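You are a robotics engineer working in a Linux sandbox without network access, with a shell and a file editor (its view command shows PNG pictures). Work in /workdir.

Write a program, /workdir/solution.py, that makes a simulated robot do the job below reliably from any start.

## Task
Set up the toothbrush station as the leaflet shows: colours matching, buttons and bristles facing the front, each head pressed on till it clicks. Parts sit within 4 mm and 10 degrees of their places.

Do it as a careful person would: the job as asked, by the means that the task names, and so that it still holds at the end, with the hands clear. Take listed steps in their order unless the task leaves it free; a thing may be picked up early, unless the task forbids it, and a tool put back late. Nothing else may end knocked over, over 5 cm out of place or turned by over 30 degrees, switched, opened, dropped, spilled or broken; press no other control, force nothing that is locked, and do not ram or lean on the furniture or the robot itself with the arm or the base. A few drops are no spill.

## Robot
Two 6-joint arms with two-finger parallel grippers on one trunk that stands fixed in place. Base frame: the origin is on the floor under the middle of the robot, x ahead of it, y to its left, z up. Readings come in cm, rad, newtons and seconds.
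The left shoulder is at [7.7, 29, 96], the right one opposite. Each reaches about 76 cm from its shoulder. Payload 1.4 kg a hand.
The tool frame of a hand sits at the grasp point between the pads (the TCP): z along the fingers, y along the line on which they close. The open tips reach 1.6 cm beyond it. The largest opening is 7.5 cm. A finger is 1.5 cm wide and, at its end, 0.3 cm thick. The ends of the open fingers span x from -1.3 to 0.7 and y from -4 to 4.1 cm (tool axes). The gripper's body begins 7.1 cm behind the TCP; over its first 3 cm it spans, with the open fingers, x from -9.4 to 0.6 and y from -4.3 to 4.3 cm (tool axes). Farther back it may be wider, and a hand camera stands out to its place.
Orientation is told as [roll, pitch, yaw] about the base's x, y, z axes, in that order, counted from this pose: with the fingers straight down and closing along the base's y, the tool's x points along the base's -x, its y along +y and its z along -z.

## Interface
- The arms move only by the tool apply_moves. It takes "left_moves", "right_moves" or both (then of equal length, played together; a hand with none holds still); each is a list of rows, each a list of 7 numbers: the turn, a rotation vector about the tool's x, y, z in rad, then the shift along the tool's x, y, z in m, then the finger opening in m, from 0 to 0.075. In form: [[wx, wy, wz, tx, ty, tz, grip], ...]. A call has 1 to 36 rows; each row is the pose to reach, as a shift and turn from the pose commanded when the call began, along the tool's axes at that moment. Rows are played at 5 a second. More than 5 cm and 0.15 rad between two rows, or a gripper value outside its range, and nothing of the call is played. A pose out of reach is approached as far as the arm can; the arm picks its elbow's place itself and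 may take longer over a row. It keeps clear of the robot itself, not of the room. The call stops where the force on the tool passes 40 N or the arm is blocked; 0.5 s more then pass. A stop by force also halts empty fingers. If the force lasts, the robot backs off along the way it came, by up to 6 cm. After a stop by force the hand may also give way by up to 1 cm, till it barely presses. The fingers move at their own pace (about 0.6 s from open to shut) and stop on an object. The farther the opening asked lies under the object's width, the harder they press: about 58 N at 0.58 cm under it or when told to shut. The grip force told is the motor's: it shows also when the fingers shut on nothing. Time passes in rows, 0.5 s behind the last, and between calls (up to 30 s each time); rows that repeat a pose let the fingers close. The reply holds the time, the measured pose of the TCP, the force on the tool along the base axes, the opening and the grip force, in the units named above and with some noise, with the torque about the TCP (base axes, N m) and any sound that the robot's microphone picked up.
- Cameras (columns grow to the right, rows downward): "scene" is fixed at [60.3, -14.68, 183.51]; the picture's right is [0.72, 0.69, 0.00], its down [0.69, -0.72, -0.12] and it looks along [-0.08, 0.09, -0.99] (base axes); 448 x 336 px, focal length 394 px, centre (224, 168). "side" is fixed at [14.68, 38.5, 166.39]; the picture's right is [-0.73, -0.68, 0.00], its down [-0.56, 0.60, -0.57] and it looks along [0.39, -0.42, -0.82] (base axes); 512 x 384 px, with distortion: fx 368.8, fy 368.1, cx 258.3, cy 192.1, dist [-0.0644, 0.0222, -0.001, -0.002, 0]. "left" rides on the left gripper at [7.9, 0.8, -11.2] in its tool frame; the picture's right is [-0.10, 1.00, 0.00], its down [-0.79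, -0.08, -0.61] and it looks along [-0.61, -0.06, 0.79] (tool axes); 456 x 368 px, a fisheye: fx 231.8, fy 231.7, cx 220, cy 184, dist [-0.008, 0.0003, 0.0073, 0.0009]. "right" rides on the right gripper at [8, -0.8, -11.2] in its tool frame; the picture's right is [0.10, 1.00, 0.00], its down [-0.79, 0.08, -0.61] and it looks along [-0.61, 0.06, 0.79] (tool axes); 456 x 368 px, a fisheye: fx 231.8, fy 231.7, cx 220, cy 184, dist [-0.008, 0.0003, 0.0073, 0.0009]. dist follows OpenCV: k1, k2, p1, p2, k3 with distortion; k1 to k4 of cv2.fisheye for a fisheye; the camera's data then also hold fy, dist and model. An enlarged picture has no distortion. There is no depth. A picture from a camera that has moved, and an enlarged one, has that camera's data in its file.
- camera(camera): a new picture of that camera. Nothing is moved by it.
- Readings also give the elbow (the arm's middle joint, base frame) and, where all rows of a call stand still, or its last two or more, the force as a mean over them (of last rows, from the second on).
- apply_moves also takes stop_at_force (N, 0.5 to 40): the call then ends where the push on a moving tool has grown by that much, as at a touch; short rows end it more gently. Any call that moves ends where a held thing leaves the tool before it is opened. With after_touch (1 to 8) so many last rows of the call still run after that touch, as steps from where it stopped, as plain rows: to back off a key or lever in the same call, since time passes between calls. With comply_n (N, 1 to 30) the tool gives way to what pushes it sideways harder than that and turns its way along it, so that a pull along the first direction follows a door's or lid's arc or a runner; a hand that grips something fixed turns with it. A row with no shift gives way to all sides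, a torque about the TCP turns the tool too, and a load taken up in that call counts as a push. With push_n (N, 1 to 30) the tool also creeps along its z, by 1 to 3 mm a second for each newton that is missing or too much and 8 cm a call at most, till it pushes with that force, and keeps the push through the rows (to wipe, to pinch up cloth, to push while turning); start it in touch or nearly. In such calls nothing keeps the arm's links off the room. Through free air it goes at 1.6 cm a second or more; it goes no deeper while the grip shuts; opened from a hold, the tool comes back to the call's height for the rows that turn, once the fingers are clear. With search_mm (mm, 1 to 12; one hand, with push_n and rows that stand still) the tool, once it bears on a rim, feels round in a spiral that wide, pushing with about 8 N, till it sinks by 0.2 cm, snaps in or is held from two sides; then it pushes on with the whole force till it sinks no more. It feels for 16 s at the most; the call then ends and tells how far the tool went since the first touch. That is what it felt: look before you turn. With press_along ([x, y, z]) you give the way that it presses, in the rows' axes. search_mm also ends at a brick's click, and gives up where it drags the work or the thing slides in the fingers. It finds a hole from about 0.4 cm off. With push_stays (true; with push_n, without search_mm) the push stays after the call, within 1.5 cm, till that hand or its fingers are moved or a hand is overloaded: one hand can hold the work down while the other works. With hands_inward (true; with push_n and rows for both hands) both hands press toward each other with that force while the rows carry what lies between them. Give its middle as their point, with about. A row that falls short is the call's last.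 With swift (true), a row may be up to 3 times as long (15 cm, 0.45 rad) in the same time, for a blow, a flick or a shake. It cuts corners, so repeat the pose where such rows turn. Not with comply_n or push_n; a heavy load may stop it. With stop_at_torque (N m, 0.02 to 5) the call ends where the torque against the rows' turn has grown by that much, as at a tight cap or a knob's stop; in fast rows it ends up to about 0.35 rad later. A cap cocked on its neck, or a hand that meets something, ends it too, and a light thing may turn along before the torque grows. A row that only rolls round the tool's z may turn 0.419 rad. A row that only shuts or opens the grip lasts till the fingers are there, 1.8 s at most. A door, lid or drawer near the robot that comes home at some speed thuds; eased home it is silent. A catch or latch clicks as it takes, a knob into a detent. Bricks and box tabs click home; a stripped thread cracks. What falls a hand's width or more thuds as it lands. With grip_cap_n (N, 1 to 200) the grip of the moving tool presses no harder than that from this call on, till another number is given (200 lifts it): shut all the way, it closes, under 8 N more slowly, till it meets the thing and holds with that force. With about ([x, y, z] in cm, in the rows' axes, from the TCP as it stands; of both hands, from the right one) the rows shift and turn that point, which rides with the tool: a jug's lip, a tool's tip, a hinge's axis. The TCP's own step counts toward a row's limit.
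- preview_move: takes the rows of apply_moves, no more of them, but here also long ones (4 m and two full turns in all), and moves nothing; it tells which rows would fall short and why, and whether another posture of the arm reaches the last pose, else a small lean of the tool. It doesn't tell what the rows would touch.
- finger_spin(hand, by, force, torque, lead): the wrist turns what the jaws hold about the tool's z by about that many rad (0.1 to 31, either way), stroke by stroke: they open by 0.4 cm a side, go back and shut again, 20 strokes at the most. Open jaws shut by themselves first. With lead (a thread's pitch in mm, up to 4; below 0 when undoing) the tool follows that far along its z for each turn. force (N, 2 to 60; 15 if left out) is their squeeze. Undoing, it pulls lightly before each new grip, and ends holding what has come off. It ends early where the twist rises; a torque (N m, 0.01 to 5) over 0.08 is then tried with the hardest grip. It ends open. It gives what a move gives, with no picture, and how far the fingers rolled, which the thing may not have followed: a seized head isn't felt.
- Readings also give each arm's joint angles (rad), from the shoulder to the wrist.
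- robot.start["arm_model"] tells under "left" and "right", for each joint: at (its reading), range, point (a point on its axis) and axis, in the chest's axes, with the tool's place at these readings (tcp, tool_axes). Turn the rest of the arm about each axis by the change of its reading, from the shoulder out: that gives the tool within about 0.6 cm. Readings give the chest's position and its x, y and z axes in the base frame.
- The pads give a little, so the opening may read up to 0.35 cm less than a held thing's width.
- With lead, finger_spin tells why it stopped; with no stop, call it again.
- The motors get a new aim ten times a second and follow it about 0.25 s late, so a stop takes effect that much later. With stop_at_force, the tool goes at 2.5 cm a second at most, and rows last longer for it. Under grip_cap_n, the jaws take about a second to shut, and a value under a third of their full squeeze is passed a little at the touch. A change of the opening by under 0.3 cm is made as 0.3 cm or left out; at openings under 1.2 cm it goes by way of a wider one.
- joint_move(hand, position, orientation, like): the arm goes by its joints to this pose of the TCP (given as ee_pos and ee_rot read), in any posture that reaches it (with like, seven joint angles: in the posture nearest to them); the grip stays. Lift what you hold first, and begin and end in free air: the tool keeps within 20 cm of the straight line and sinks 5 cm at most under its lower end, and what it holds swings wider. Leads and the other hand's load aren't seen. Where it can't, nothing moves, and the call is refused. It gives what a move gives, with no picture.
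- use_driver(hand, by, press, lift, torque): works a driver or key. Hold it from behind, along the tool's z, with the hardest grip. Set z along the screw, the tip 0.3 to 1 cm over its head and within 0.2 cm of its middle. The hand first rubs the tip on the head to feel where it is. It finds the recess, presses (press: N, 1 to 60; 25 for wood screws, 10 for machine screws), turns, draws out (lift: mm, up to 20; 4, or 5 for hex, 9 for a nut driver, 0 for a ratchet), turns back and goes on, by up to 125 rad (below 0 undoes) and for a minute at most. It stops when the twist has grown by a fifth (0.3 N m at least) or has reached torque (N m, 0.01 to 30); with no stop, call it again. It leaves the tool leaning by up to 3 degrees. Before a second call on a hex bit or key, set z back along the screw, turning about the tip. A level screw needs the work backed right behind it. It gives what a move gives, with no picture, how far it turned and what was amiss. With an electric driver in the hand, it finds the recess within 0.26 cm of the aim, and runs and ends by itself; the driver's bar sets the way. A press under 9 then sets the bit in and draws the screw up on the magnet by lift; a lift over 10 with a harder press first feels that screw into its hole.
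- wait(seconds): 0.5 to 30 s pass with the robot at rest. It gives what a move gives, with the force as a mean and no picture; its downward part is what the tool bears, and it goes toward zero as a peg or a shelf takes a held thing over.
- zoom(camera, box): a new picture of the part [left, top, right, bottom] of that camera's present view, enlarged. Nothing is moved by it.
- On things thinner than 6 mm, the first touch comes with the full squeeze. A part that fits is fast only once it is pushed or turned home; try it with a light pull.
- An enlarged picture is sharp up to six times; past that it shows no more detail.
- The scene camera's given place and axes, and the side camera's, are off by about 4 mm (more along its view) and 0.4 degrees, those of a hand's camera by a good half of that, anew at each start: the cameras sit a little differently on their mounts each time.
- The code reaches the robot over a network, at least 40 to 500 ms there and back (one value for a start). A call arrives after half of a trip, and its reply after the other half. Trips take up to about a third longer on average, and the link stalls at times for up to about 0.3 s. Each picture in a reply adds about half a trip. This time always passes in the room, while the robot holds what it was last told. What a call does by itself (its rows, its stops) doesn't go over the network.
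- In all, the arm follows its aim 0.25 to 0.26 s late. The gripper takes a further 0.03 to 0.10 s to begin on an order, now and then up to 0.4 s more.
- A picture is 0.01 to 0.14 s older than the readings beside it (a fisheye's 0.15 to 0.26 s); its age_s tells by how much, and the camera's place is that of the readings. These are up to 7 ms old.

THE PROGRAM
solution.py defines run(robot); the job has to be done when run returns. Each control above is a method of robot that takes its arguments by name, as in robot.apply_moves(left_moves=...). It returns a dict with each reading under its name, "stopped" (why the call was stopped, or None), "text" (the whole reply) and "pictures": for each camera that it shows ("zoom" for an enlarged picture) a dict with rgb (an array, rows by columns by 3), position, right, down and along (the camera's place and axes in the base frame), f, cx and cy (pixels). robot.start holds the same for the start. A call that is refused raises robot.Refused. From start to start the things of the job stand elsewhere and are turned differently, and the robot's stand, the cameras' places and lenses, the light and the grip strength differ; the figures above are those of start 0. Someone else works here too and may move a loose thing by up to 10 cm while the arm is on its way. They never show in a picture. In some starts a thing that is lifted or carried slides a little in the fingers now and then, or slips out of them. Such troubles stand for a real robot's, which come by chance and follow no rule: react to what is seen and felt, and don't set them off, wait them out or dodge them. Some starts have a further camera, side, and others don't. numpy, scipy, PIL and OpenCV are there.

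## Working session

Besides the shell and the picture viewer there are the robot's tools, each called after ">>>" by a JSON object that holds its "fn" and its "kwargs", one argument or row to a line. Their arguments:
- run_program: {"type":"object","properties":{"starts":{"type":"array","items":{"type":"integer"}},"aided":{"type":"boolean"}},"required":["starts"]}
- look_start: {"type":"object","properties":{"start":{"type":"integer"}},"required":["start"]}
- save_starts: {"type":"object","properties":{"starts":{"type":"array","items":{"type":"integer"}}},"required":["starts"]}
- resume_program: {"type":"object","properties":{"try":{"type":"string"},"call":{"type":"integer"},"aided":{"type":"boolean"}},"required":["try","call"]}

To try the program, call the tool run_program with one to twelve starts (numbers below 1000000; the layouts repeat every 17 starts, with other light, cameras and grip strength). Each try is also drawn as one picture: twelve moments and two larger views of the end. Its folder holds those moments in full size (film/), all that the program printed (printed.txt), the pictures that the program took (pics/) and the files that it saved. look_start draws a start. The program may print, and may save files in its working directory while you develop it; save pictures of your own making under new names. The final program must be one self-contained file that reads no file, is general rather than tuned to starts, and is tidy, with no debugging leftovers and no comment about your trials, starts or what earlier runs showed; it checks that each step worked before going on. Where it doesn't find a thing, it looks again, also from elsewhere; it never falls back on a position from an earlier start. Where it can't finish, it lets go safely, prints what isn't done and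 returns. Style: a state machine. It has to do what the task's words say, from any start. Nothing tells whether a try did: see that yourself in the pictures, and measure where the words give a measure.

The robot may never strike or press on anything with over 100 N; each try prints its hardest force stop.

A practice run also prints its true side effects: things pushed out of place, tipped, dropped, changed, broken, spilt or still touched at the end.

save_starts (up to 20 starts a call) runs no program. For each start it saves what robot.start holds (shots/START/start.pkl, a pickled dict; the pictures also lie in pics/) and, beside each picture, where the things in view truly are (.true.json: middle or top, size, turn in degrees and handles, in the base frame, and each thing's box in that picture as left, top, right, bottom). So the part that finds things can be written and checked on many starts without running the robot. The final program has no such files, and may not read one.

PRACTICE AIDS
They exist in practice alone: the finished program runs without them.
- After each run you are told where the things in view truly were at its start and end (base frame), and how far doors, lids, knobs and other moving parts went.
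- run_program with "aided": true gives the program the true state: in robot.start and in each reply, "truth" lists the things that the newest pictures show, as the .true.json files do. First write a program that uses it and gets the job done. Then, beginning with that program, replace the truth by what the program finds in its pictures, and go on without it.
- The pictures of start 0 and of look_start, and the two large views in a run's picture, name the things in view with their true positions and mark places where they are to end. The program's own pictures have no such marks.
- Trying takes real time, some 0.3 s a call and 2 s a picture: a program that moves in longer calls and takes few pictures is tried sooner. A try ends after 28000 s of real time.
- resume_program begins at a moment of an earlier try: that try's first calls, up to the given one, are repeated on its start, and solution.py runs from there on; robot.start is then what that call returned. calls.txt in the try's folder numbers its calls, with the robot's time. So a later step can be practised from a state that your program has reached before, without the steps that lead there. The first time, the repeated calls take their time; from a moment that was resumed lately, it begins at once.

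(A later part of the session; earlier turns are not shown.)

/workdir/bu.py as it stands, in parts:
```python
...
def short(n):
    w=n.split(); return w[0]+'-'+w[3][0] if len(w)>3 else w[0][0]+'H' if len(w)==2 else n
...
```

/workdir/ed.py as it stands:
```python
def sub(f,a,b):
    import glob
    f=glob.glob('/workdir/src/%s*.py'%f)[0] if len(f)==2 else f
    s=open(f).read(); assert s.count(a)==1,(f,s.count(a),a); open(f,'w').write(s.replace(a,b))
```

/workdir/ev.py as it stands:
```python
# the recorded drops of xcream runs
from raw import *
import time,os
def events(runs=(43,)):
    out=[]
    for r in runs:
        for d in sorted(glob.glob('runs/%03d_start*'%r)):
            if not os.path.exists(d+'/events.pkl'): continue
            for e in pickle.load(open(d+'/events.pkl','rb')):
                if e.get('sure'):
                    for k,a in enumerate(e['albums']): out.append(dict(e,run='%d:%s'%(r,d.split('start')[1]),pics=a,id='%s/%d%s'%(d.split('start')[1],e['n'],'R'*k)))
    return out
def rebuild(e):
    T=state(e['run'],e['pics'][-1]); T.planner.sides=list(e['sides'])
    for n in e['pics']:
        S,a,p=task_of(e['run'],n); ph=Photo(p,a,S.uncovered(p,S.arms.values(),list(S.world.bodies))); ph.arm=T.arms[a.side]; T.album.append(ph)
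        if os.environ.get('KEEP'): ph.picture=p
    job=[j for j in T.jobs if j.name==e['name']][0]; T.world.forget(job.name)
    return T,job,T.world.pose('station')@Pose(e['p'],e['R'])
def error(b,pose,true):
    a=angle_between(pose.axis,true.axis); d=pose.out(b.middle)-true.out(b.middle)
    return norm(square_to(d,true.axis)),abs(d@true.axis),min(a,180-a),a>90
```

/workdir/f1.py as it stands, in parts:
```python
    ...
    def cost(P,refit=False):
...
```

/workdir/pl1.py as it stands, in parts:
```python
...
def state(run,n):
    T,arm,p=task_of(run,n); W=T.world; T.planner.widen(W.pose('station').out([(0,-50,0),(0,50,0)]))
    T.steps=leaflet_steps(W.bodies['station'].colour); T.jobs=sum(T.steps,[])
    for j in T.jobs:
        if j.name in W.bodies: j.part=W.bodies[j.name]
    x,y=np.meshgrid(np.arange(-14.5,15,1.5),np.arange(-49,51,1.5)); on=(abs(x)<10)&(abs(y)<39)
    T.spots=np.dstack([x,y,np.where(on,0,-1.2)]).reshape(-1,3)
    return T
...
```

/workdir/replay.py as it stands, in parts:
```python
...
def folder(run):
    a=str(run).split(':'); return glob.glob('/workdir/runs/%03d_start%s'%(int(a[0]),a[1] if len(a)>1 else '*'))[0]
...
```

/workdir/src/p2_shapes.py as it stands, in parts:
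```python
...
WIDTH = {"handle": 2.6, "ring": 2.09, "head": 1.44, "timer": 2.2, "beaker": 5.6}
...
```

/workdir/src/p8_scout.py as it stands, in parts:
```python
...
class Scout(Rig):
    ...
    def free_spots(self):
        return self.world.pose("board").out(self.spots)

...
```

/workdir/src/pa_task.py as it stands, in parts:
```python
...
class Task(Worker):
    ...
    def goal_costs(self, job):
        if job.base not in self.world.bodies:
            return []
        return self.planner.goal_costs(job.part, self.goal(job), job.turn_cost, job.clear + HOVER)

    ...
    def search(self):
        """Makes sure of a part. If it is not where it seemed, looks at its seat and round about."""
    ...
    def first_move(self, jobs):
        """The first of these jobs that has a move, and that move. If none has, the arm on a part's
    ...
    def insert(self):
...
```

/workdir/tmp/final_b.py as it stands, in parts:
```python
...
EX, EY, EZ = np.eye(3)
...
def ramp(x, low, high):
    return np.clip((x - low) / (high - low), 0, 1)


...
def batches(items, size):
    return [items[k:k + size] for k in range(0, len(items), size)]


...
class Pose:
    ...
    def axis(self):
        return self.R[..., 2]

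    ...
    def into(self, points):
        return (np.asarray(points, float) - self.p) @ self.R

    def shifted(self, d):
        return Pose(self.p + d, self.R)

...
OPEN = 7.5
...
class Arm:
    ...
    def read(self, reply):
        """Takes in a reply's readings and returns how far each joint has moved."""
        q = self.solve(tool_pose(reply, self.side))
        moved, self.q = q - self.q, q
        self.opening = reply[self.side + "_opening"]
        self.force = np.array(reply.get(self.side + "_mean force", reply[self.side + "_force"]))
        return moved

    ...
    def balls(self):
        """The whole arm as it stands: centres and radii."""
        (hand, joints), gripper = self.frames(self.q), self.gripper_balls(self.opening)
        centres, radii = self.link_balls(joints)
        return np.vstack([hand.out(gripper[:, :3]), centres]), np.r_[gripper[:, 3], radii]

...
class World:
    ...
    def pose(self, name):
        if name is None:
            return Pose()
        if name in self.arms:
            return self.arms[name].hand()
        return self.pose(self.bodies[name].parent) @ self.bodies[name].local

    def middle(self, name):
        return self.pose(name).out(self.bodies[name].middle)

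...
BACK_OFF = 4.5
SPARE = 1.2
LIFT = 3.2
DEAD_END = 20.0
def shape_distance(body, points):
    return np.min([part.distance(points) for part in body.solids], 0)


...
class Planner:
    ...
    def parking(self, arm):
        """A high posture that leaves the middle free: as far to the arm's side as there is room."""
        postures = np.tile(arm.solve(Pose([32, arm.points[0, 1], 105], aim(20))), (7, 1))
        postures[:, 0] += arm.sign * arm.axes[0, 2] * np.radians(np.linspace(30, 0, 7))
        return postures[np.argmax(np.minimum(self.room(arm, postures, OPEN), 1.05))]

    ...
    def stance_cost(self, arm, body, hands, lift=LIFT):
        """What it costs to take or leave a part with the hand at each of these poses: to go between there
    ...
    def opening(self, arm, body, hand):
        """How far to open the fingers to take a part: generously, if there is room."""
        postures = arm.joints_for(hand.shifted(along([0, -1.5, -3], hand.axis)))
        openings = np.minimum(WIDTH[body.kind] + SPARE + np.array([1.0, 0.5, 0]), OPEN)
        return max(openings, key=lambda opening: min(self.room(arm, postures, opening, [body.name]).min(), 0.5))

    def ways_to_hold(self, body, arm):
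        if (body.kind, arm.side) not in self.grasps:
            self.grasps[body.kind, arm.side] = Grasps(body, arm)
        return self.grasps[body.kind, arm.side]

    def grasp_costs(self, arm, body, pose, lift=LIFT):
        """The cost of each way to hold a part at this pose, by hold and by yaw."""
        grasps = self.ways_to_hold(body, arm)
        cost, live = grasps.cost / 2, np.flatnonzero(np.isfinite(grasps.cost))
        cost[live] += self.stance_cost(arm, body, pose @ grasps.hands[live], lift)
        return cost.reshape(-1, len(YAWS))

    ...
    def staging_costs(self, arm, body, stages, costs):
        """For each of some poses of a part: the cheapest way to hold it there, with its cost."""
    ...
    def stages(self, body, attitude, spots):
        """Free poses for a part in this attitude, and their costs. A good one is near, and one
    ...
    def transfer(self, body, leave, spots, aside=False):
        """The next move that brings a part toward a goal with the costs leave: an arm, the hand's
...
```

```bash
cd /workdir; for s in 0 1 5 7; do echo "#### $s"; awk '/INJECTED/{n=0;p=1} /== SEARCH/{n++} p&&/LIES|COMB|SETBACK|plan ring|== FINISH|== PLAN|^    ring/{print substr($0,1,110) "   [" n "]"}' runs/044_start$s/log.txt | head -32; done
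```

```text
#### 0
   LIES 1 ring-t [  0.7 -10.6  -1.6] tilt 0   [0]
    ring-t False [ 51.69 -11.52  77.15] [-0.  0.  1.] [ 0.95 -0.32 -0.  ]   [1]
    ring-t True [ 51.9  -11.54  76.63] [-0.02  0.01  1.  ] [ 0.95 -0.32  0.02]   [2]
== PLAN #312  cpu99 real492   [2]
   plan ring-y right h1.6 p35 y-210 None   [2]
   LIES 2 ring-y [  2.1 -11.4  -0.9] tilt 90   [0]
    ring-y False [51.59 -0.74 90.22] [-0.  0.  1.] [1.   0.01 0.  ]   [1]
    ring-y False [ 52.83 -12.24  78.02] [-0.  0.  1.] [ 0.15 -0.99 -0.  ]   [2]
    ring-y True [ 53.29 -12.34  77.65] [0.06 0.16 0.99] [ 0.16 -0.98  0.14]   [3]
== PLAN #363  cpu108 real551   [3]
   plan ring-p right h1.6 p40 y0 None   [3]
   LIES 3 ring-p [ -0.7 -10.3  -1.1] tilt 31   [0]
    ring-p False [ 50.39 -11.47  78.11] [-0.  0.  1.] [ 0.99 -0.12 -0.  ]   [1]
    ring-p True [ 50.4  -11.2   77.31] [-0.49  0.08  0.87] [ 0.86 -0.08  0.5 ]   [2]
    ring-y True [ 53.19 -12.23  77.58] [0.11 0.02 0.99] [ 0.15 -0.99  0.01]   [3]
== PLAN #412  cpu118 real614   [3]
    ring-p True [ 50.41 -11.2   77.32] [-0.5   0.09  0.86] [ 0.86 -0.08  0.5 ]   [4]
== PLAN #415  cpu126 real641   [4]
== PLAN #415  cpu134 real660   [4]
== PLAN #415  cpu141 real679   [4]
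    ring-p False [ 50.19 -11.46  78.18] [-0.  0.  1.] [-0.85  0.52  0.  ]   [5]
    ring-p True [ 50.39 -11.18  77.32] [-0.47  0.09  0.88] [-0.73  0.52 -0.44]   [6]
== PLAN #421  cpu150 real714   [6]
    ring-p True [ 50.4  -11.18  77.31] [-0.49  0.1   0.87] [-0.71  0.53 -0.46]   [7]
== PLAN #424  cpu159 real745   [7]
== PLAN #424  cpu167 real766   [7]
== PLAN #424  cpu174 real786   [7]
    ring-p False [ 50.22 -11.47  78.17] [-0.  0.  1.] [-0.63 -0.78  0.  ]   [8]
    ring-p True [ 50.41 -11.18  77.3 ] [-0.49  0.09  0.87] [-0.59 -0.76 -0.26]   [9]
== PLAN #430  cpu185 real811   [9]
    ring-p True [ 50.41 -11.18  77.3 ] [-0.49  0.1   0.86] [-0.59 -0.76 -0.25]   [10]
== PLAN #433  cpu193 real840   [10]
#### 1
   LIES 1 ring-t [  0.6 -11.3  -1.6] tilt 0   [0]
    ring-t False [46.56 -1.92 77.31] [-0. -0.  1.] [ 0.62  0.79 -0.  ]   [1]
    ring-t True [46.53 -1.92 77.01] [-0.01 -0.    1.  ] [0.62 0.79 0.01]   [2]
== PLAN #273  cpu80 real417   [2]
   plan ring-y left h1.6 p30 y-30 None   [2]
   LIES 2 ring-y [ 0.  -8.8 -1.6] tilt 0   [0]
    ring-y False [46.65  9.43 90.31] [-0.  0.  1.] [1.   0.01 0.  ]   [1]
    ring-y False [45.37  0.04 77.86] [ 0. -0.  1.] [ 0.23  0.97 -0.  ]   [2]
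    ring-y True [46.04  0.29 76.99] [-0.   -0.07  1.  ] [0.23 0.97 0.07]   [3]
== PLAN #325  cpu90 real475   [3]
   plan ring-p left h1.6 p40 y30 None   [3]
   LIES 3 ring-p [-2.9  6.3  0.4] tilt 0   [0]
    ring-p False [46.61 14.55 90.33] [-0.  0.  1.] [1.   0.01 0.  ]   [1]
    ring-p False [42.9  15.72 79.12] [ 0. -0.  1.] [-0.13  0.99 -0.  ]   [2]
    ring-p True [42.75 15.53 79.01] [-0.07 -0.01  1.  ] [-0.13  0.99  0.  ]   [3]
== PLAN #371  cpu101 real534   [3]
   plan ring-p left h1.5 p50 y-160 None   [3]
== PLAN #417  cpu108 real586   [3]
    ring-y True [46.01  0.47 76.89] [-0.02 -0.06  1.  ] [0.23 0.97 0.06]   [4]
== PLAN #427  cpu117 real623   [4]
== PLAN #427  cpu124 real638   [4]
== PLAN #427  cpu130 real657   [4]
    ring-y False [45.25 -0.74 78.36] [ 0. -0.  1.] [-0.92 -0.39  0.  ]   [5]
    ring-y True [45.92  0.37 76.91] [-0.03 -0.03  1.  ] [-0.92 -0.39 -0.04]   [6]
== PLAN #451  cpu142 real712   [6]
    ring-y True [45.92  0.27 76.99] [-0.02 -0.06  1.  ] [-0.92 -0.39 -0.04]   [7]
== PLAN #462  cpu149 real743   [7]
== PLAN #462  cpu157 real768   [7]
== PLAN #462  cpu163 real784   [7]
    ring-y False [45.18 -0.9  78.47] [ 0. -0.  1.] [-0.9  -0.44  0.  ]   [8]
    ring-y True [45.96 -0.4  77.36] [0.02 0.05 1.  ] [-0.88 -0.47  0.05]   [9]
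== PLAN #468  cpu172 real816   [9]
#### 5
   LIES 1 ring-t [  1.2 -11.3  -1.6] tilt 0   [0]
    ring-t False [41.93 -2.04 77.51] [-0.  0.  1.] [ 0.27 -0.96 -0.  ]   [1]
    ring-t True [41.81 -1.89 77.14] [-0.05  0.03  1.  ] [ 0.26 -0.96  0.04]   [2]
== PLAN #252  cpu79 real418   [2]
   plan ring-y left h1.6 p20 y-150 None   [2]
   LIES 2 ring-y [ 1.6 -9.2 -1.6] tilt 0   [0]
    ring-y False [41.39  9.3  90.34] [-0.  0.  1.] [ 1.    0.01 -0.  ]   [1]
    ring-y False [42.42  0.2  77.22] [-0.  0.  1.] [-0.04 -1.   -0.  ]   [2]
    ring-y True [42.26  0.17 77.04] [-0.06  0.02  1.  ] [-0.04 -1.    0.01]   [3]
== PLAN #297  cpu88 real467   [3]
   plan ring-p left h1.6 p30 y-220 None   [3]
   LIES 3 ring-p [-2.7 -8.5  0.4] tilt 3   [0]
    ring-p False [38.17  0.8  79.18] [-0.  0.  1.] [-0.97  0.26  0.  ]   [1]
    ring-p True [37.98  0.75 79.04] [-0.12 -0.01  0.99] [-0.96  0.26 -0.11]   [2]
== PLAN #337  cpu97 real514   [2]
   plan ring-p left h1.9 p30 y-160 None   [2]
== PLAN #379  cpu103 real559   [2]
    ring-t True [42.05 -2.01 76.93] [-0.06  0.01  1.  ] [ 0.27 -0.96  0.03]   [3]
== PLAN #383  cpu112 real580   [3]
== PLAN #383  cpu122 real612   [3]
== PLAN #383  cpu129 real625   [3]
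    ring-t False [41.31 -1.04 78.68] [-0.  0.  1.] [-0.5   0.87  0.  ]   [4]
    ring-t True [41.62 -1.78 77.36] [-0.05  0.03  1.  ] [-0.5   0.86 -0.05]   [5]
== PLAN #404  cpu142 real682   [5]
    ring-t True [41.8  -1.89 77.18] [-0.05  0.02  1.  ] [-0.5   0.87 -0.05]   [6]
== PLAN #407  cpu150 real705   [6]
== PLAN #407  cpu157 real724   [6]
== PLAN #407  cpu165 real743   [6]
    ring-t False [41.2  -0.88 78.82] [-0.  0.  1.] [-0.04 -1.   -0.  ]   [7]
    ring-t True [41.2  -1.53 77.76] [-0.03  0.02  1.  ] [-0.04 -1.    0.02]   [8]
== PLAN #410  cpu175 real784   [8]
   plan ring-t left h1.9 p35 y-10 None   [8]
#### 7
   LIES 1 ring-t [ 0.1 -9.6 -1.6] tilt 0   [0]
    ring-t False [ 46.73 -10.03  77.25] [-0. -0.  1.] [-0.92 -0.39  0.  ]   [1]
    ring-t True [46.74 -9.94 76.88] [-0.03  0.    1.  ] [-0.92 -0.39 -0.02]   [2]
== PLAN #260  cpu85 real459   [2]
   plan ring-y right h1.6 p30 y-70 None   [2]
   LIES 2 ring-y [ -0.7 -11.4  -0.9] tilt 90   [0]
    ring-y False [47.17 -0.4  90.2 ] [-0.  0.  1.] [1.   0.02 0.  ]   [1]
    ring-y False [ 46.04 -11.77  77.97] [0.47 0.78 0.41] [ 0.86 -0.31 -0.39]   [2]
    ring-y False [ 45.99 -11.48  77.95] [-0.6 -0.8 -0. ] [ 0.68 -0.52 -0.52]   [3]
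    ring-y True [ 46.01 -11.75  77.72] [-0.64 -0.76 -0.03] [ 0.66 -0.54 -0.52]   [4]
== PLAN #317  cpu97 real534   [4]
   plan ring-p right h1.6 p35 y-70 None   [4]
   LIES 3 ring-p [  2.1 -10.8  -1.6] tilt 0   [0]
    ring-p False [ 48.96 -11.24  77.18] [-0. -0.  1.] [-0.7   0.71  0.  ]   [1]
    ring-p True [ 48.91 -11.19  76.87] [-0.03  0.01  1.  ] [-0.7   0.71 -0.03]   [2]
== PLAN #355  cpu105 real586   [2]
    ring-y True [ 46.1  -11.8   77.62] [-0.64 -0.77 -0.03] [ 0.67 -0.54 -0.52]   [3]
== PLAN #358  cpu116 real620   [3]
== PLAN #358  cpu125 real640   [3]
== PLAN #358  cpu133 real663   [3]
    ring-y False [ 45.75 -11.55  78.34] [-0.91 -0.41 -0.  ] [-0.35  0.78  0.52]   [4]
    ring-y True [ 46.11 -11.86  77.53] [-0.67 -0.74  0.02] [-0.63  0.58  0.52]   [5]
== PLAN #364  cpu143 real698   [5]
    ring-y True [ 46.25 -11.89  77.29] [-0.66 -0.75 -0.03] [-0.65  0.55  0.52]   [6]
== PLAN #367  cpu152 real727   [6]
== PLAN #367  cpu160 real747   [6]
== PLAN #367  cpu169 real776   [6]
    ring-y False [ 45.66 -11.22  79.12] [-0. -0.  1.] [-1.    0.04  0.  ]   [7]
    ring-y False [ 45.94 -11.74  78.24] [-0.9  -0.43 -0.  ] [-0.3   0.62 -0.72]   [8]
    ring-y True [ 46.11 -11.87  77.53] [-0.67 -0.74  0.04] [-0.53  0.45 -0.72]   [9]
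    ring-t True [46.57 -9.73 76.86] [0.01 0.1  0.99] [-0.91 -0.41  0.05]   [10]
== PLAN #400  cpu186 real856   [10]
```

```bash
cd /workdir; awk '/LIES 4/{p=1} p&&/^== (SEARCH|PLAN|FETCH|RECOV|FINISH)|^    head-y|plan |SETBACK/{print substr($0,1,130)}' runs/044_start3/log.txt | awk 'NR<8||NR>20' | head -90; grep -n "sides" runs/044_start3/log.txt runs/044_start10/log.txt
```

```text
== SEARCH #522 head-y cpu216 real1062
    head-y False [41.65 14.1  94.36] [0. 0. 1.] [ 1.    0.01 -0.  ]
== SEARCH #522 head-y cpu216 real1062
    head-y False [30.8   5.37 75.14] [0.1  0.99 0.  ] [ 0.85 -0.09 -0.51]
== SEARCH #546 head-y cpu228 real1117
    head-y True [30.8   5.63 74.83] [ 0.08  1.   -0.03] [ 1.   -0.08  0.02]
== PLAN #556  cpu236 real1155
== PLAN #678  cpu277 real1398
   plan head-t left h2.0 p35 y-20 None
== FETCH #678 head-t cpu280 real1404
== PLAN #735  cpu287 real1492
== SEARCH #735 head-y cpu295 real1514
    head-y True [30.9   5.27 74.98] [ 0.07  1.   -0.03] [ 0.98 -0.08 -0.16]
== PLAN #745  cpu303 real1543
== PLAN #745  cpu311 real1561
== PLAN #745  cpu318 real1577
== SEARCH #745 head-y cpu325 real1598
    head-y False [29.97  4.27 76.73] [-0.  1.  0.] [-0.8 -0.   0.6]
== SEARCH #762 head-y cpu330 real1624
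    head-y True [30.82  5.2  75.1 ] [0.08 1.   0.03] [ 0.98 -0.08  0.19]
== PLAN #765  cpu332 real1628
== SEARCH #765 head-y cpu339 real1638
    head-y True [30.81  5.26 74.9 ] [ 0.07  1.   -0.03] [ 0.98 -0.07  0.19]
== PLAN #771  cpu343 real1652
== PLAN #771  cpu350 real1667
== PLAN #771  cpu358 real1681
== SEARCH #771 head-y cpu366 real1690
    head-y False [30.09  6.7  76.63] [ 0.02 -1.    0.  ] [0.11 0.   0.99]
== SEARCH #771 head-y cpu367 real1691
    head-y True [30.86  5.36 75.05] [ 0.08  1.   -0.02] [ 0.99 -0.08 -0.1 ]
== PLAN #781  cpu375 real1718
== SEARCH #781 head-y cpu384 real1730
    head-y True [30.79  5.35 74.89] [ 0.08  1.   -0.03] [ 0.98 -0.07  0.17]
== PLAN #788  cpu388 real1743
== PLAN #788  cpu396 real1753
== PLAN #788  cpu404 real1765
== SEARCH #788 head-y cpu411 real1776
    head-y False [29.93  5.88 76.67] [ 0.06 -1.    0.  ] [0.16 0.01 0.99]
== SEARCH #788 head-y cpu413 real1779
    head-y True [30.64  5.23 75.14] [0.07 1.   0.01] [ 1.   -0.06 -0.06]
== PLAN #791  cpu415 real1790
== SEARCH #791 head-y cpu421 real1796
    head-y True [30.59  5.24 75.14] [ 0.07  1.   -0.  ] [ 1.   -0.07 -0.06]
== PLAN #794  cpu423 real1804
== PLAN #794  cpu431 real1814
== PLAN #794  cpu438 real1828
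== SEARCH #794 head-y cpu447 real1845
    head-y False [29.71  5.75 76.93] [-0.07 -1.    0.  ] [-0.97  0.07  0.25]
== SEARCH #794 head-y cpu448 real1847
    head-y True [30.68  5.34 75.2 ] [0.06 1.   0.01] [ 1.   -0.06 -0.05]
== PLAN #800  cpu453 real1862
== SEARCH #800 head-y cpu460 real1869
    head-y True [30.77  5.34 74.98] [ 0.07  1.   -0.05] [ 0.99 -0.06  0.1 ]
== PLAN #810  cpu467 real1888
== PLAN #810  cpu476 real1902
== PLAN #810  cpu483 real1910
== SEARCH #810 head-y cpu490 real1917
    head-y False [29.69  4.4  77.03] [-0.  1.  0.] [-0.77 -0.    0.64]
== SEARCH #810 head-y cpu492 real1919
    head-y True [30.71  5.32 75.11] [ 0.09  1.   -0.03] [ 0.99 -0.09 -0.07]
== PLAN #817  cpu496 real1936
== SEARCH #817 head-y cpu503 real1943
    head-y True [30.62  5.29 74.96] [ 0.07  1.   -0.01] [ 1.   -0.07 -0.07]
== PLAN #820  cpu506 real1950
== PLAN #820  cpu514 real1958
== PLAN #820  cpu521 real1965
== SEARCH #820 head-y cpu528 real1973
    head-y False [29.74  5.91 76.85] [ 0.06 -1.    0.  ] [0.21 0.01 0.98]
== SEARCH #820 head-y cpu530 real1975
    head-y True [30.73  5.29 74.95] [ 0.08  1.   -0.02] [ 1.   -0.08 -0.06]
== PLAN #830  cpu538 real2000
== SEARCH #830 head-y cpu547 real2009
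    head-y True [30.68  5.35 74.88] [ 0.07  1.   -0.03] [ 0.98 -0.07  0.18]
== PLAN #837  cpu552 real2024
== PLAN #837  cpu560 real2032
== PLAN #837  cpu567 real2040
== SEARCH #837 head-y cpu574 real2047
    head-y False [29.49  4.49 76.91] [0.05 1.   0.  ] [-0.84  0.04  0.54]
== SEARCH #837 head-y cpu576 real2048
    head-y True [30.64  5.3  75.29] [0.07 1.   0.05] [ 0.98 -0.08  0.2 ]
== PLAN #840  cpu578 real2058
   plan head-y left h5.2 p45 y-100 (array([48.45, -1.5 , 75.37]), array([0., 0., 1.]))
== FETCH #840 head-y cpu582 real2062
!!!! SETBACK stopped in row 6 (left hand): the force on the tool changed by as much as was asked; the commanded pose now lies on t
== RECOVER #845 head-y cpu583 real2069
== PLAN #848  cpu583 real2071
== SEARCH #848 head-y cpu590 real2078
    head-y True [30.67  5.3  74.91] [ 0.08  1.   -0.01] [ 0.99 -0.08  0.09]
== PLAN #858  cpu595 real2094
== PLAN #858  cpu601 real2101
runs/044_start3/log.txt:68:sides [np.float64(-41.818175199758706), np.float64(69.37657804561847)]
runs/044_start10/log.txt:68:sides [np.float64(-50.20783930356514), np.float64(57.83564770288805)]
```

```bash
cd /workdir; awk '/SETBACK stopped in row 4/{p=1} p&&/^    head-y|plan |SETBACK/{print substr($0,1,130)}' runs/044_start10/log.txt | head -30; awk '/SETBACK stopped in row 4/{p=1} p&&/^v[0-9]/{v=$1} p&&/== PLAN/{printf "%s ", v}' runs/044_start10/log.txt
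```

```text
!!!! SETBACK stopped in row 4 (right hand): the held thing left the tool; the commanded pose is now the measured one
    head-y False [ 58.29 -19.72  75.92] [ 0.97 -0.25  0.  ] [0.15 0.58 0.8 ]
    head-y True [ 58.59 -19.86  76.02] [ 0.95 -0.26 -0.14] [0.28 0.66 0.7 ]
   plan head-y right h0.8 p135 y-130 (array([ 44.98, -18.73,  76.54]), array([0.95, 0.3 , 0.  ]))
    head-y True [ 48.4  -17.01  76.22] [ 0.94  0.35 -0.01] [-0.34  0.93  0.09]
   plan head-y right h0.3 p135 y-100 (array([ 40.63, -24.56,  76.15]), array([0.97, 0.26, 0.  ]))
    head-y True [ 44.4  -23.4   75.97] [0.97 0.25 0.01] [-0.25  0.97 -0.04]
   plan head-y right h0.9 p130 y-90 (array([ 41.09, -28.73,  76.07]), array([1.  , 0.01, 0.  ]))
    head-y True [ 45.05 -28.74  76.03] [ 1. -0. -0.] [ 0.    1.   -0.05]
   plan head-y right h1.9 p110 y-90 (array([ 42.21, -18.92,  76.07]), array([ 1.  , -0.05,  0.  ]))
    head-y True [ 45.77 -19.19  76.12] [ 1.   -0.04 -0.01] [ 0.04  1.   -0.05]
   plan head-y right h1.0 p110 y-90 (array([ 41.34, -18.98,  76.07]), array([0.98, 0.2 , 0.  ]))
    head-y True [ 45.16 -18.04  76.09] [0.98 0.2  0.01] [-0.2   0.98 -0.06]
   plan head-y right h1.4 p115 y-90 (array([ 47.38, -18.83,  76.06]), array([0.99, 0.13, 0.  ]))
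    head-y True [ 51.16 -18.32  76.18] [ 0.99  0.13 -0.01] [-0.13  0.99  0.09]
   plan head-y right h1.8 p115 y-100 (array([ 48.7 , -17.21,  76.12]), array([ 0.96, -0.29,  0.  ]))
    head-y True [ 52.47 -18.32  76.17] [ 0.96 -0.28 -0.01] [0.28 0.96 0.08]
   plan head-y right h1.4 p115 y-90 (array([ 48.71, -18.93,  76.06]), array([1.  , 0.01, 0.  ]))
    head-y True [ 52.37 -18.92  76.08] [ 1.  0. -0.] [-0.    1.   -0.06]
   plan head-y right h1.4 p115 y-90 (array([ 48.72, -17.61,  76.05]), array([1.  , 0.05, 0.  ]))
    head-y True [ 52.49 -17.53  76.12] [ 1.    0.05 -0.  ] [-0.05  0.99  0.09]
   plan head-y right h1.5 p110 y-100 (array([ 48.32, -18.44,  76.11]), array([ 1.  , -0.07,  0.  ]))
    head-y True [ 52.03 -18.73  76.15] [ 1.   -0.07 -0.01] [0.07 1.   0.06]
   plan head-y right h1.8 p115 y-90 (array([ 48.52, -17.64,  76.05]), array([ 0.98, -0.18,  0.  ]))
    head-y True [ 52.31 -18.46  76.06] [ 0.98 -0.19  0.  ] [ 0.19  0.98 -0.05]
   plan head-y right h1.8 p115 y-90 (array([ 48.96, -18.48,  76.04]), array([0.96, 0.27, 0.  ]))
    head-y True [ 52.63 -17.48  76.13] [ 0.96  0.28 -0.  ] [-0.27  0.96  0.11]
   plan head-y right h1.2 p135 y-100 (array([ 43.95, -23.92,  76.1 ]), array([0.99, 0.17, 0.  ]))
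    head-y True [ 48.14 -23.28  76.08] [ 0.98  0.19 -0.01] [-0.19  0.98  0.11]
   plan head-y right h0.8 p135 y-100 (array([ 42.88, -20.73,  76.11]), array([0.9 , 0.43, 0.  ]))
v252 v258 v263 v268 v273 v278 v284 v290 v295 v301 v307 v312 v318 v324 v329 v335 v341 v347 v352 v357 v362 v368 v373 v379 v385 v390 v395 v401 v406 v412 
```

```bash
cd /workdir; cat > tmp/e4.py <<'EOF'
import sys; sys.path.insert(0,'/workdir')
from ed import sub
sub('p6','''SPARE = 1.2
''','''SPARE, SCANT = 1.2, 0.4  # how much wider than a part the fingers open, as a rule and in a tight place
''')
sub('p6','''    def stance_cost(self, arm, body, hands, lift=LIFT):''','''    def stance_cost(self, arm, body, hands, lift=LIFT, spare=SPARE):''')
sub('p6','''        stations = [(0, 0, SPARE), (lift, 0, 0), (0, BACK_OFF, SPARE), (0, BACK_OFF / 3, SPARE), (lift / 2, 0, 0)]''',
'''        stations = [(0, 0, spare), (lift, 0, 0), (0, BACK_OFF, spare), (0, BACK_OFF / 3, spare), (lift / 2, 0, 0)]''')
sub('p6','''        for k, (_, _, spare) in enumerate(stations):
            for live in batches(np.flatnonzero(np.isfinite(cost)), 1000):
                room = self.room(arm, postures[k, live], WIDTH[body.kind] + spare, [body.name])
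                cost[live] += np.where(room > 0.25, ramp(room, 1.1, 0) ** 2, np.inf)
''','''        for k, (_, _, wider) in enumerate(stations):
            for live in batches(np.flatnonzero(np.isfinite(cost)), 1000):
                room = self.room(arm, postures[k, live], WIDTH[body.kind] + wider, [body.name])
                cost[live] += np.where(room > (0.25 if spare == SPARE else 0), ramp(room, 1.1, 0) ** 2, np.inf)
''')
sub('p6','''        openings = np.minimum(WIDTH[body.kind] + SPARE + np.array([1.0, 0.5, 0]), OPEN)
        return max(openings, key=lambda opening: min(self.room(arm, postures, opening, [body.name]).min(), 0.5))
''','''        spares = np.array([SPARE + 1.0, SPARE + 0.5, SPARE, (SPARE + SCANT) / 2, SCANT])
        openings = np.minimum(WIDTH[body.kind] + spares, OPEN)
        rooms = [self.room(arm, postures, opening, [body.name]).min() for opening in openings]
        return openings[np.argmax(np.minimum(rooms, np.where(spares < SPARE, 0.1, 0.5)))]
''')
sub('p6','def grasp_costs(self, arm, body, pose, lift=LIFT):','def grasp_costs(self, arm, body, pose, lift=LIFT, spare=SPARE):')
sub('p6','pose @ grasps.hands[live], lift)','pose @ grasps.hands[live], lift, spare)')
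sub('p6','def transfer(self, body, leave, spots, aside=False):','def transfer(self, body, leave, spots, aside=False, spare=SPARE):')
sub('p6','self.grasp_costs(arm, body, self.world.pose(body.name)) for','self.grasp_costs(arm, body, self.world.pose(body.name), spare=spare) for')
sub('pa','''            move = self.planner.transfer(job.part, self.goal_costs(job), self.free_spots())
''','''            move = self.planner.transfer(job.part, self.goal_costs(job), self.free_spots(),
                                         spare=SCANT if job.snags > 3 else SPARE)
''')
sub('pa','''        side may venture ever farther that way."""''','''        side may venture ever farther that way. A part that has long had none may be taken in a tight place."""''')
sub('p6','''        Where no stage has such a move, chance has a say, so that the next try begins differently."""
        live = np.flatnonzero(np.isfinite(costs))
        if not len(live):
            return np.inf, 0
        onward = [self.staging_costs(arm, body, stages[live], at_goal)[0]
                  for arm, at_goal in zip(self.world.arms.values(), leave)]
''','''        Where no stage has such a move, a stage from which the part can be stood up is next best.
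        Else chance has a say, so that the next try begins differently."""
        arms, live = self.world.arms.values(), np.flatnonzero(np.isfinite(costs))
        if not len(live):
            return np.inf, 0
        onward = [self.staging_costs(arm, body, stages[live], at_goal)[0] for arm, at_goal in zip(arms, leave)]
        if body.kind == "head" and np.isinf(onward).all():
            onward = [DEAD_END / 2 + self.staging_costs(arm, body, stages[live], self.ways_to_hold(body, arm).upright)[0]
                      for arm in arms]
''')
sub('p6','''                self.cost[live[(shape_distance(body, points) - balls[:, 3]).min(1) < -0.03]] = np.inf
''','''                self.cost[live[(shape_distance(body, points) - balls[:, 3]).min(1) < -0.03]] = np.inf
        self.upright = np.where((abs(pitch) < 60) & (height > 1.8), self.cost, np.inf)
''')
EOF
python3 tmp/e4.py
cat > ol9.py <<'EOF'
from ev import *
from multiprocessing import Pool
def before(run,call):
    t=open(folder(run)+'/log.txt').read(); return max(int(x) for x in re.findall(r'^v(\d+)',t.split('== PLAN #%d '%call)[0],re.M)),[float(x) for x in re.findall(r'\(([-\d.]+)\)',re.search(r'^sides.*',t,re.M).group(0))]
def at(run,call,name):
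    n,sides=before(run,call); T=state(run,n); T.planner.sides=sides
    for a in T.arms.values(): a.q=T.planner.parking(a)
    return T,[j for j in T.jobs if short(j.name)==name][0]
def one(x):
    T,job=at(*x); W=T.world; b=job.part; s='%s %s'%(x,np.round(W.pose('station').into(W.middle(b.name)),1))
    if b.kind=='ring' and W.pose(b.name).axis[2]>0.97:
        b.local=b.local.shifted((-1.6-W.pose('station').into(W.middle(b.name))[2])*EZ)
    for sp in (SPARE,0.8,SCANT):
        take=[T.planner.grasp_costs(a,b,W.pose(b.name),spare=sp) for a in T.arms.values()]; s+=' | %s %s'%([int(np.isfinite(c).sum()) for c in take],np.round([c.min() for c in take],1))
    job.snags=4; m=T.first_move([job])
    if m:
        arm,g,st=m[1]; h=W.pose(b.name)@g; s+=' %s hold %s axis %s closing %s op %.2f stage %s'%(arm.side,np.round(g.p,1),np.round(h.axis,2),np.round(h.R[:,1],2),T.planner.opening(arm,b,h),st and st.axis)
    return s
if __name__=='__main__':
  with Pool(2) as p:
    for s in p.imap(one,[('44:3',745,'head-y'),('44:3',771,'head-y'),('44:3',781,'head-y'),('44:0',312,'ring-t'),('44:0',363,'ring-y'),('44:0',415,'ring-p'),('44:1',273,'ring-t'),('44:1',427,'ring-y'),('44:5',252,'ring-t'),('44:5',297,'ring-y'),('44:7',260,'ring-t'),('44:7',358,'ring-p'),('44:7',358,'ring-y')]): print(s,flush=True)
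EOF
time python3 ol9.py
```

```text
('44:3', 745, 'head-y') [-10.2  -8.6  -3.5] | [0, 0] [inf inf] | [12, 23] [2.9 2.2] | [153, 141] [1.7 1.6] right hold [-0.  -1.2  1.5] axis [ 0.19 -0.04 -0.98] closing [-0.98  0.07 -0.2 ] op 1.84 stage None
('44:3', 771, 'head-y') [-10.3  -8.7  -3.4] | [0, 0] [inf inf] | [75, 77] [1.9 1.9] | [249, 187] [1.5 1.5] right hold [-0.2 -1.3  1.6] axis [ 0.12 -0.09 -0.99] closing [-0.99  0.07 -0.12] op 1.84 stage None
('44:3', 781, 'head-y') [-10.2  -8.6  -3.4] | [0, 0] [inf inf] | [22, 22] [2.5 2.4] | [193, 152] [1.8 1.7] right hold [-0.4 -1.2  1.6] axis [ 0.21 -0.13 -0.97] closing [-0.97  0.07 -0.22] op 1.84 stage None
('44:0', 312, 'ring-t') [  0.6 -10.7  -1.2] | [0, 0] [inf inf] | [5, 32] [1.6 0.8] | [10, 93] [1.  0.6] left hold [-0.6  0.4  1.9] axis [ 0.38 -0.43 -0.82] closing [ 0.75  0.66 -0.  ] op 2.89 stage None
('44:0', 363, 'ring-y') [  1.8 -11.5  -0.4] | [0, 0] [inf inf] | [0, 0] [inf inf] | [0, 0] [inf inf]
('44:0', 415, 'ring-p') [ -0.7 -10.3  -1.1] | [0, 0] [inf inf] | [0, 0] [inf inf] | [0, 0] [inf inf]
('44:1', 273, 'ring-t') [  0.4 -11.3  -1.1] | [0, 0] [inf inf] | [0, 0] [inf inf] | [2, 1] [3.4 2. ] left hold [0.6 0.4 1.9] axis [-0.08 -0.57 -0.82] closing [ 0.99 -0.14 -0.  ] op 2.49 stage None
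('44:1', 427, 'ring-y') [-0.1 -8.9 -1.6] | [0, 0] [inf inf] | [0, 1] [inf 1.8] | [0, 6] [inf 1.3] right hold [-0.5 -0.5  1.9] axis [-0.34  0.51 -0.79] closing [-0.8  -0.6  -0.05] op 2.49 stage None
('44:5', 252, 'ring-t') [  1.1 -11.4  -0.9] | [0, 0] [inf inf] | [0, 0] [inf inf] | [0, 0] [inf inf]
('44:5', 297, 'ring-y') [ 1.6 -9.1 -1.2] | [0, 0] [inf inf] | [0, 1] [inf 1.6] | [2, 4] [1.6 1.2] right hold [ 0.7 -0.6  1.8] axis [ 0.48  0.52 -0.71] closing [-0.74  0.68  0.  ] op 2.49 stage None
('44:7', 260, 'ring-t') [-0.1 -9.6 -1. ] | [0, 0] [inf inf] | [0, 20] [inf 0.8] | [4, 56] [1.6 0.6] right hold [0.1 0.7 1.9] axis [-0.13  0.56 -0.82] closing [-0.98 -0.22  0.  ] op 2.49 stage None
('44:7', 358, 'ring-p') [  2.1 -10.8  -1.5] | [0, 0] [inf inf] | [0, 0] [inf inf] | [0, 0] [inf inf]
('44:7', 358, 'ring-y') [ -0.8 -11.4  -0.7] | [0, 0] [inf inf] | [0, 0] [inf inf] | [0, 0] [inf inf]
real	0m43.720s
user	1m22.307s
sys	0m0.603s
```

```bash
cd /workdir && ls && wc -l src/*.py solution.py && diff -rq src tmp/src_038; cat ol9.py; cat build.py
```

```text
a1.py
a1b.py
a2.py
a3.py
a4.py
a5.py
a6.py
a7.py
a8.py
al.py
bi.py
bt.py
bt2.py
bt3.py
bu.py
bu2.py
build.py
c1.py
c2.py
c3.py
cov.py
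cr.py
cr1.py
cr2.py
dev.py
ds.py
dstat.py
dstat2.py
e.py
e_cal.py
e_zoom.py
ed.py
el.py
endv.py
ev.py
f1.py
fl.py
fq.py
g1.py
g2.py
g3.py
g4.py
h1.py
h2.py
h3.py
h4.py
h5.py
hy.py
hy2.py
hy3.py
hy4.py
hy5.py
k1.py
k2.py
k3.py
kin.py
ld.py
lg.sh
lib.py
log.txt
mem.py
mkexp.py
mkres.py
mont.py
offline.py
ol0.py
ol1.py
ol2.py
ol3.py
ol4.py
ol5.py
ol6.py
ol7.py
ol8.py
ol9.py
olc.py
pics
pl1.py
pl10.py
pl2.py
pl3.py
pl4.py
pl5.py
pl6.py
pl7.py
pl8.py
pl9.py
r1.py
raw.py
rect.py
replay.py
runs
seq.py
shots
slid.py
slides.py
sm.py
sn.py
solution.py
src
start0
sv.py
sv2.py
sv3.py
t1.py
t2.py
t3.py
t4.py
tmp
tt.py
v0.py
x1.py
x2.py
x3.py
x4.py
x5.py
xcomb.py
xcream.py
xdrop.py
xlib.py
xres.py
xspin.py
yw.py
yw2.py
yw3.py
z1.py
   190 src/p1_math.py
   329 src/p2_shapes.py
   189 src/p3_picture.py
   221 src/p4_arm.py
   391 src/p5_world.py
   352 src/p6_plan.py
   213 src/p7_rig.py
   338 src/p8_scout.py
   155 src/p9_skills.py
   414 src/pa_task.py
  2713 solution.py
  5505 total
Files src/p2_shapes.py and tmp/src_038/p2_shapes.py differ
Files src/p3_picture.py and tmp/src_038/p3_picture.py differ
Files src/p6_plan.py and tmp/src_038/p6_plan.py differ
Files src/p8_scout.py and tmp/src_038/p8_scout.py differ
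Files src/pa_task.py and tmp/src_038/pa_task.py differ
from ev import *
from multiprocessing import Pool
def before(run,call):
    t=open(folder(run)+'/log.txt').read(); return max(int(x) for x in re.findall(r'^v(\d+)',t.split('== PLAN #%d '%call)[0],re.M)),[float(x) for x in re.findall(r'\(([-\d.]+)\)',re.search(r'^sides.*',t,re.M).group(0))]
def at(run,call,name):
    n,sides=before(run,call); T=state(run,n); T.planner.sides=sides
    for a in T.arms.values(): a.q=T.planner.parking(a)
    return T,[j for j in T.jobs if short(j.name)==name][0]
def one(x):
    T,job=at(*x); W=T.world; b=job.part; s='%s %s'%(x,np.round(W.pose('station').into(W.middle(b.name)),1))
    if b.kind=='ring' and W.pose(b.name).axis[2]>0.97:
        b.local=b.local.shifted((-1.6-W.pose('station').into(W.middle(b.name))[2])*EZ)
    for sp in (SPARE,0.8,SCANT):
        take=[T.planner.grasp_costs(a,b,W.pose(b.name),spare=sp) for a in T.arms.values()]; s+=' | %s %s'%([int(np.isfinite(c).sum()) for c in take],np.round([c.min() for c in take],1))
    job.snags=4; m=T.first_move([job])
    if m:
        arm,g,st=m[1]; h=W.pose(b.name)@g; s+=' %s hold %s axis %s closing %s op %.2f stage %s'%(arm.side,np.round(g.p,1),np.round(h.axis,2),np.round(h.R[:,1],2),T.planner.opening(arm,b,h),st and st.axis)
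    return s
if __name__=='__main__':
  with Pool(2) as p:
    for s in p.imap(one,[('44:3',745,'head-y'),('44:3',771,'head-y'),('44:3',781,'head-y'),('44:0',312,'ring-t'),('44:0',363,'ring-y'),('44:0',415,'ring-p'),('44:1',273,'ring-t'),('44:1',427,'ring-y'),('44:5',252,'ring-t'),('44:5',297,'ring-y'),('44:7',260,'ring-t'),('44:7',358,'ring-p'),('44:7',358,'ring-y')]): print(s,flush=True)
import sys,glob
files=sorted(glob.glob('/workdir/src/p*.py'))+sys.argv[1:]
open('/workdir/solution.py','w').write(''.join(open(f).read().rstrip('\n')+'\n\n' for f in files).rstrip('\n')+'\n')
```

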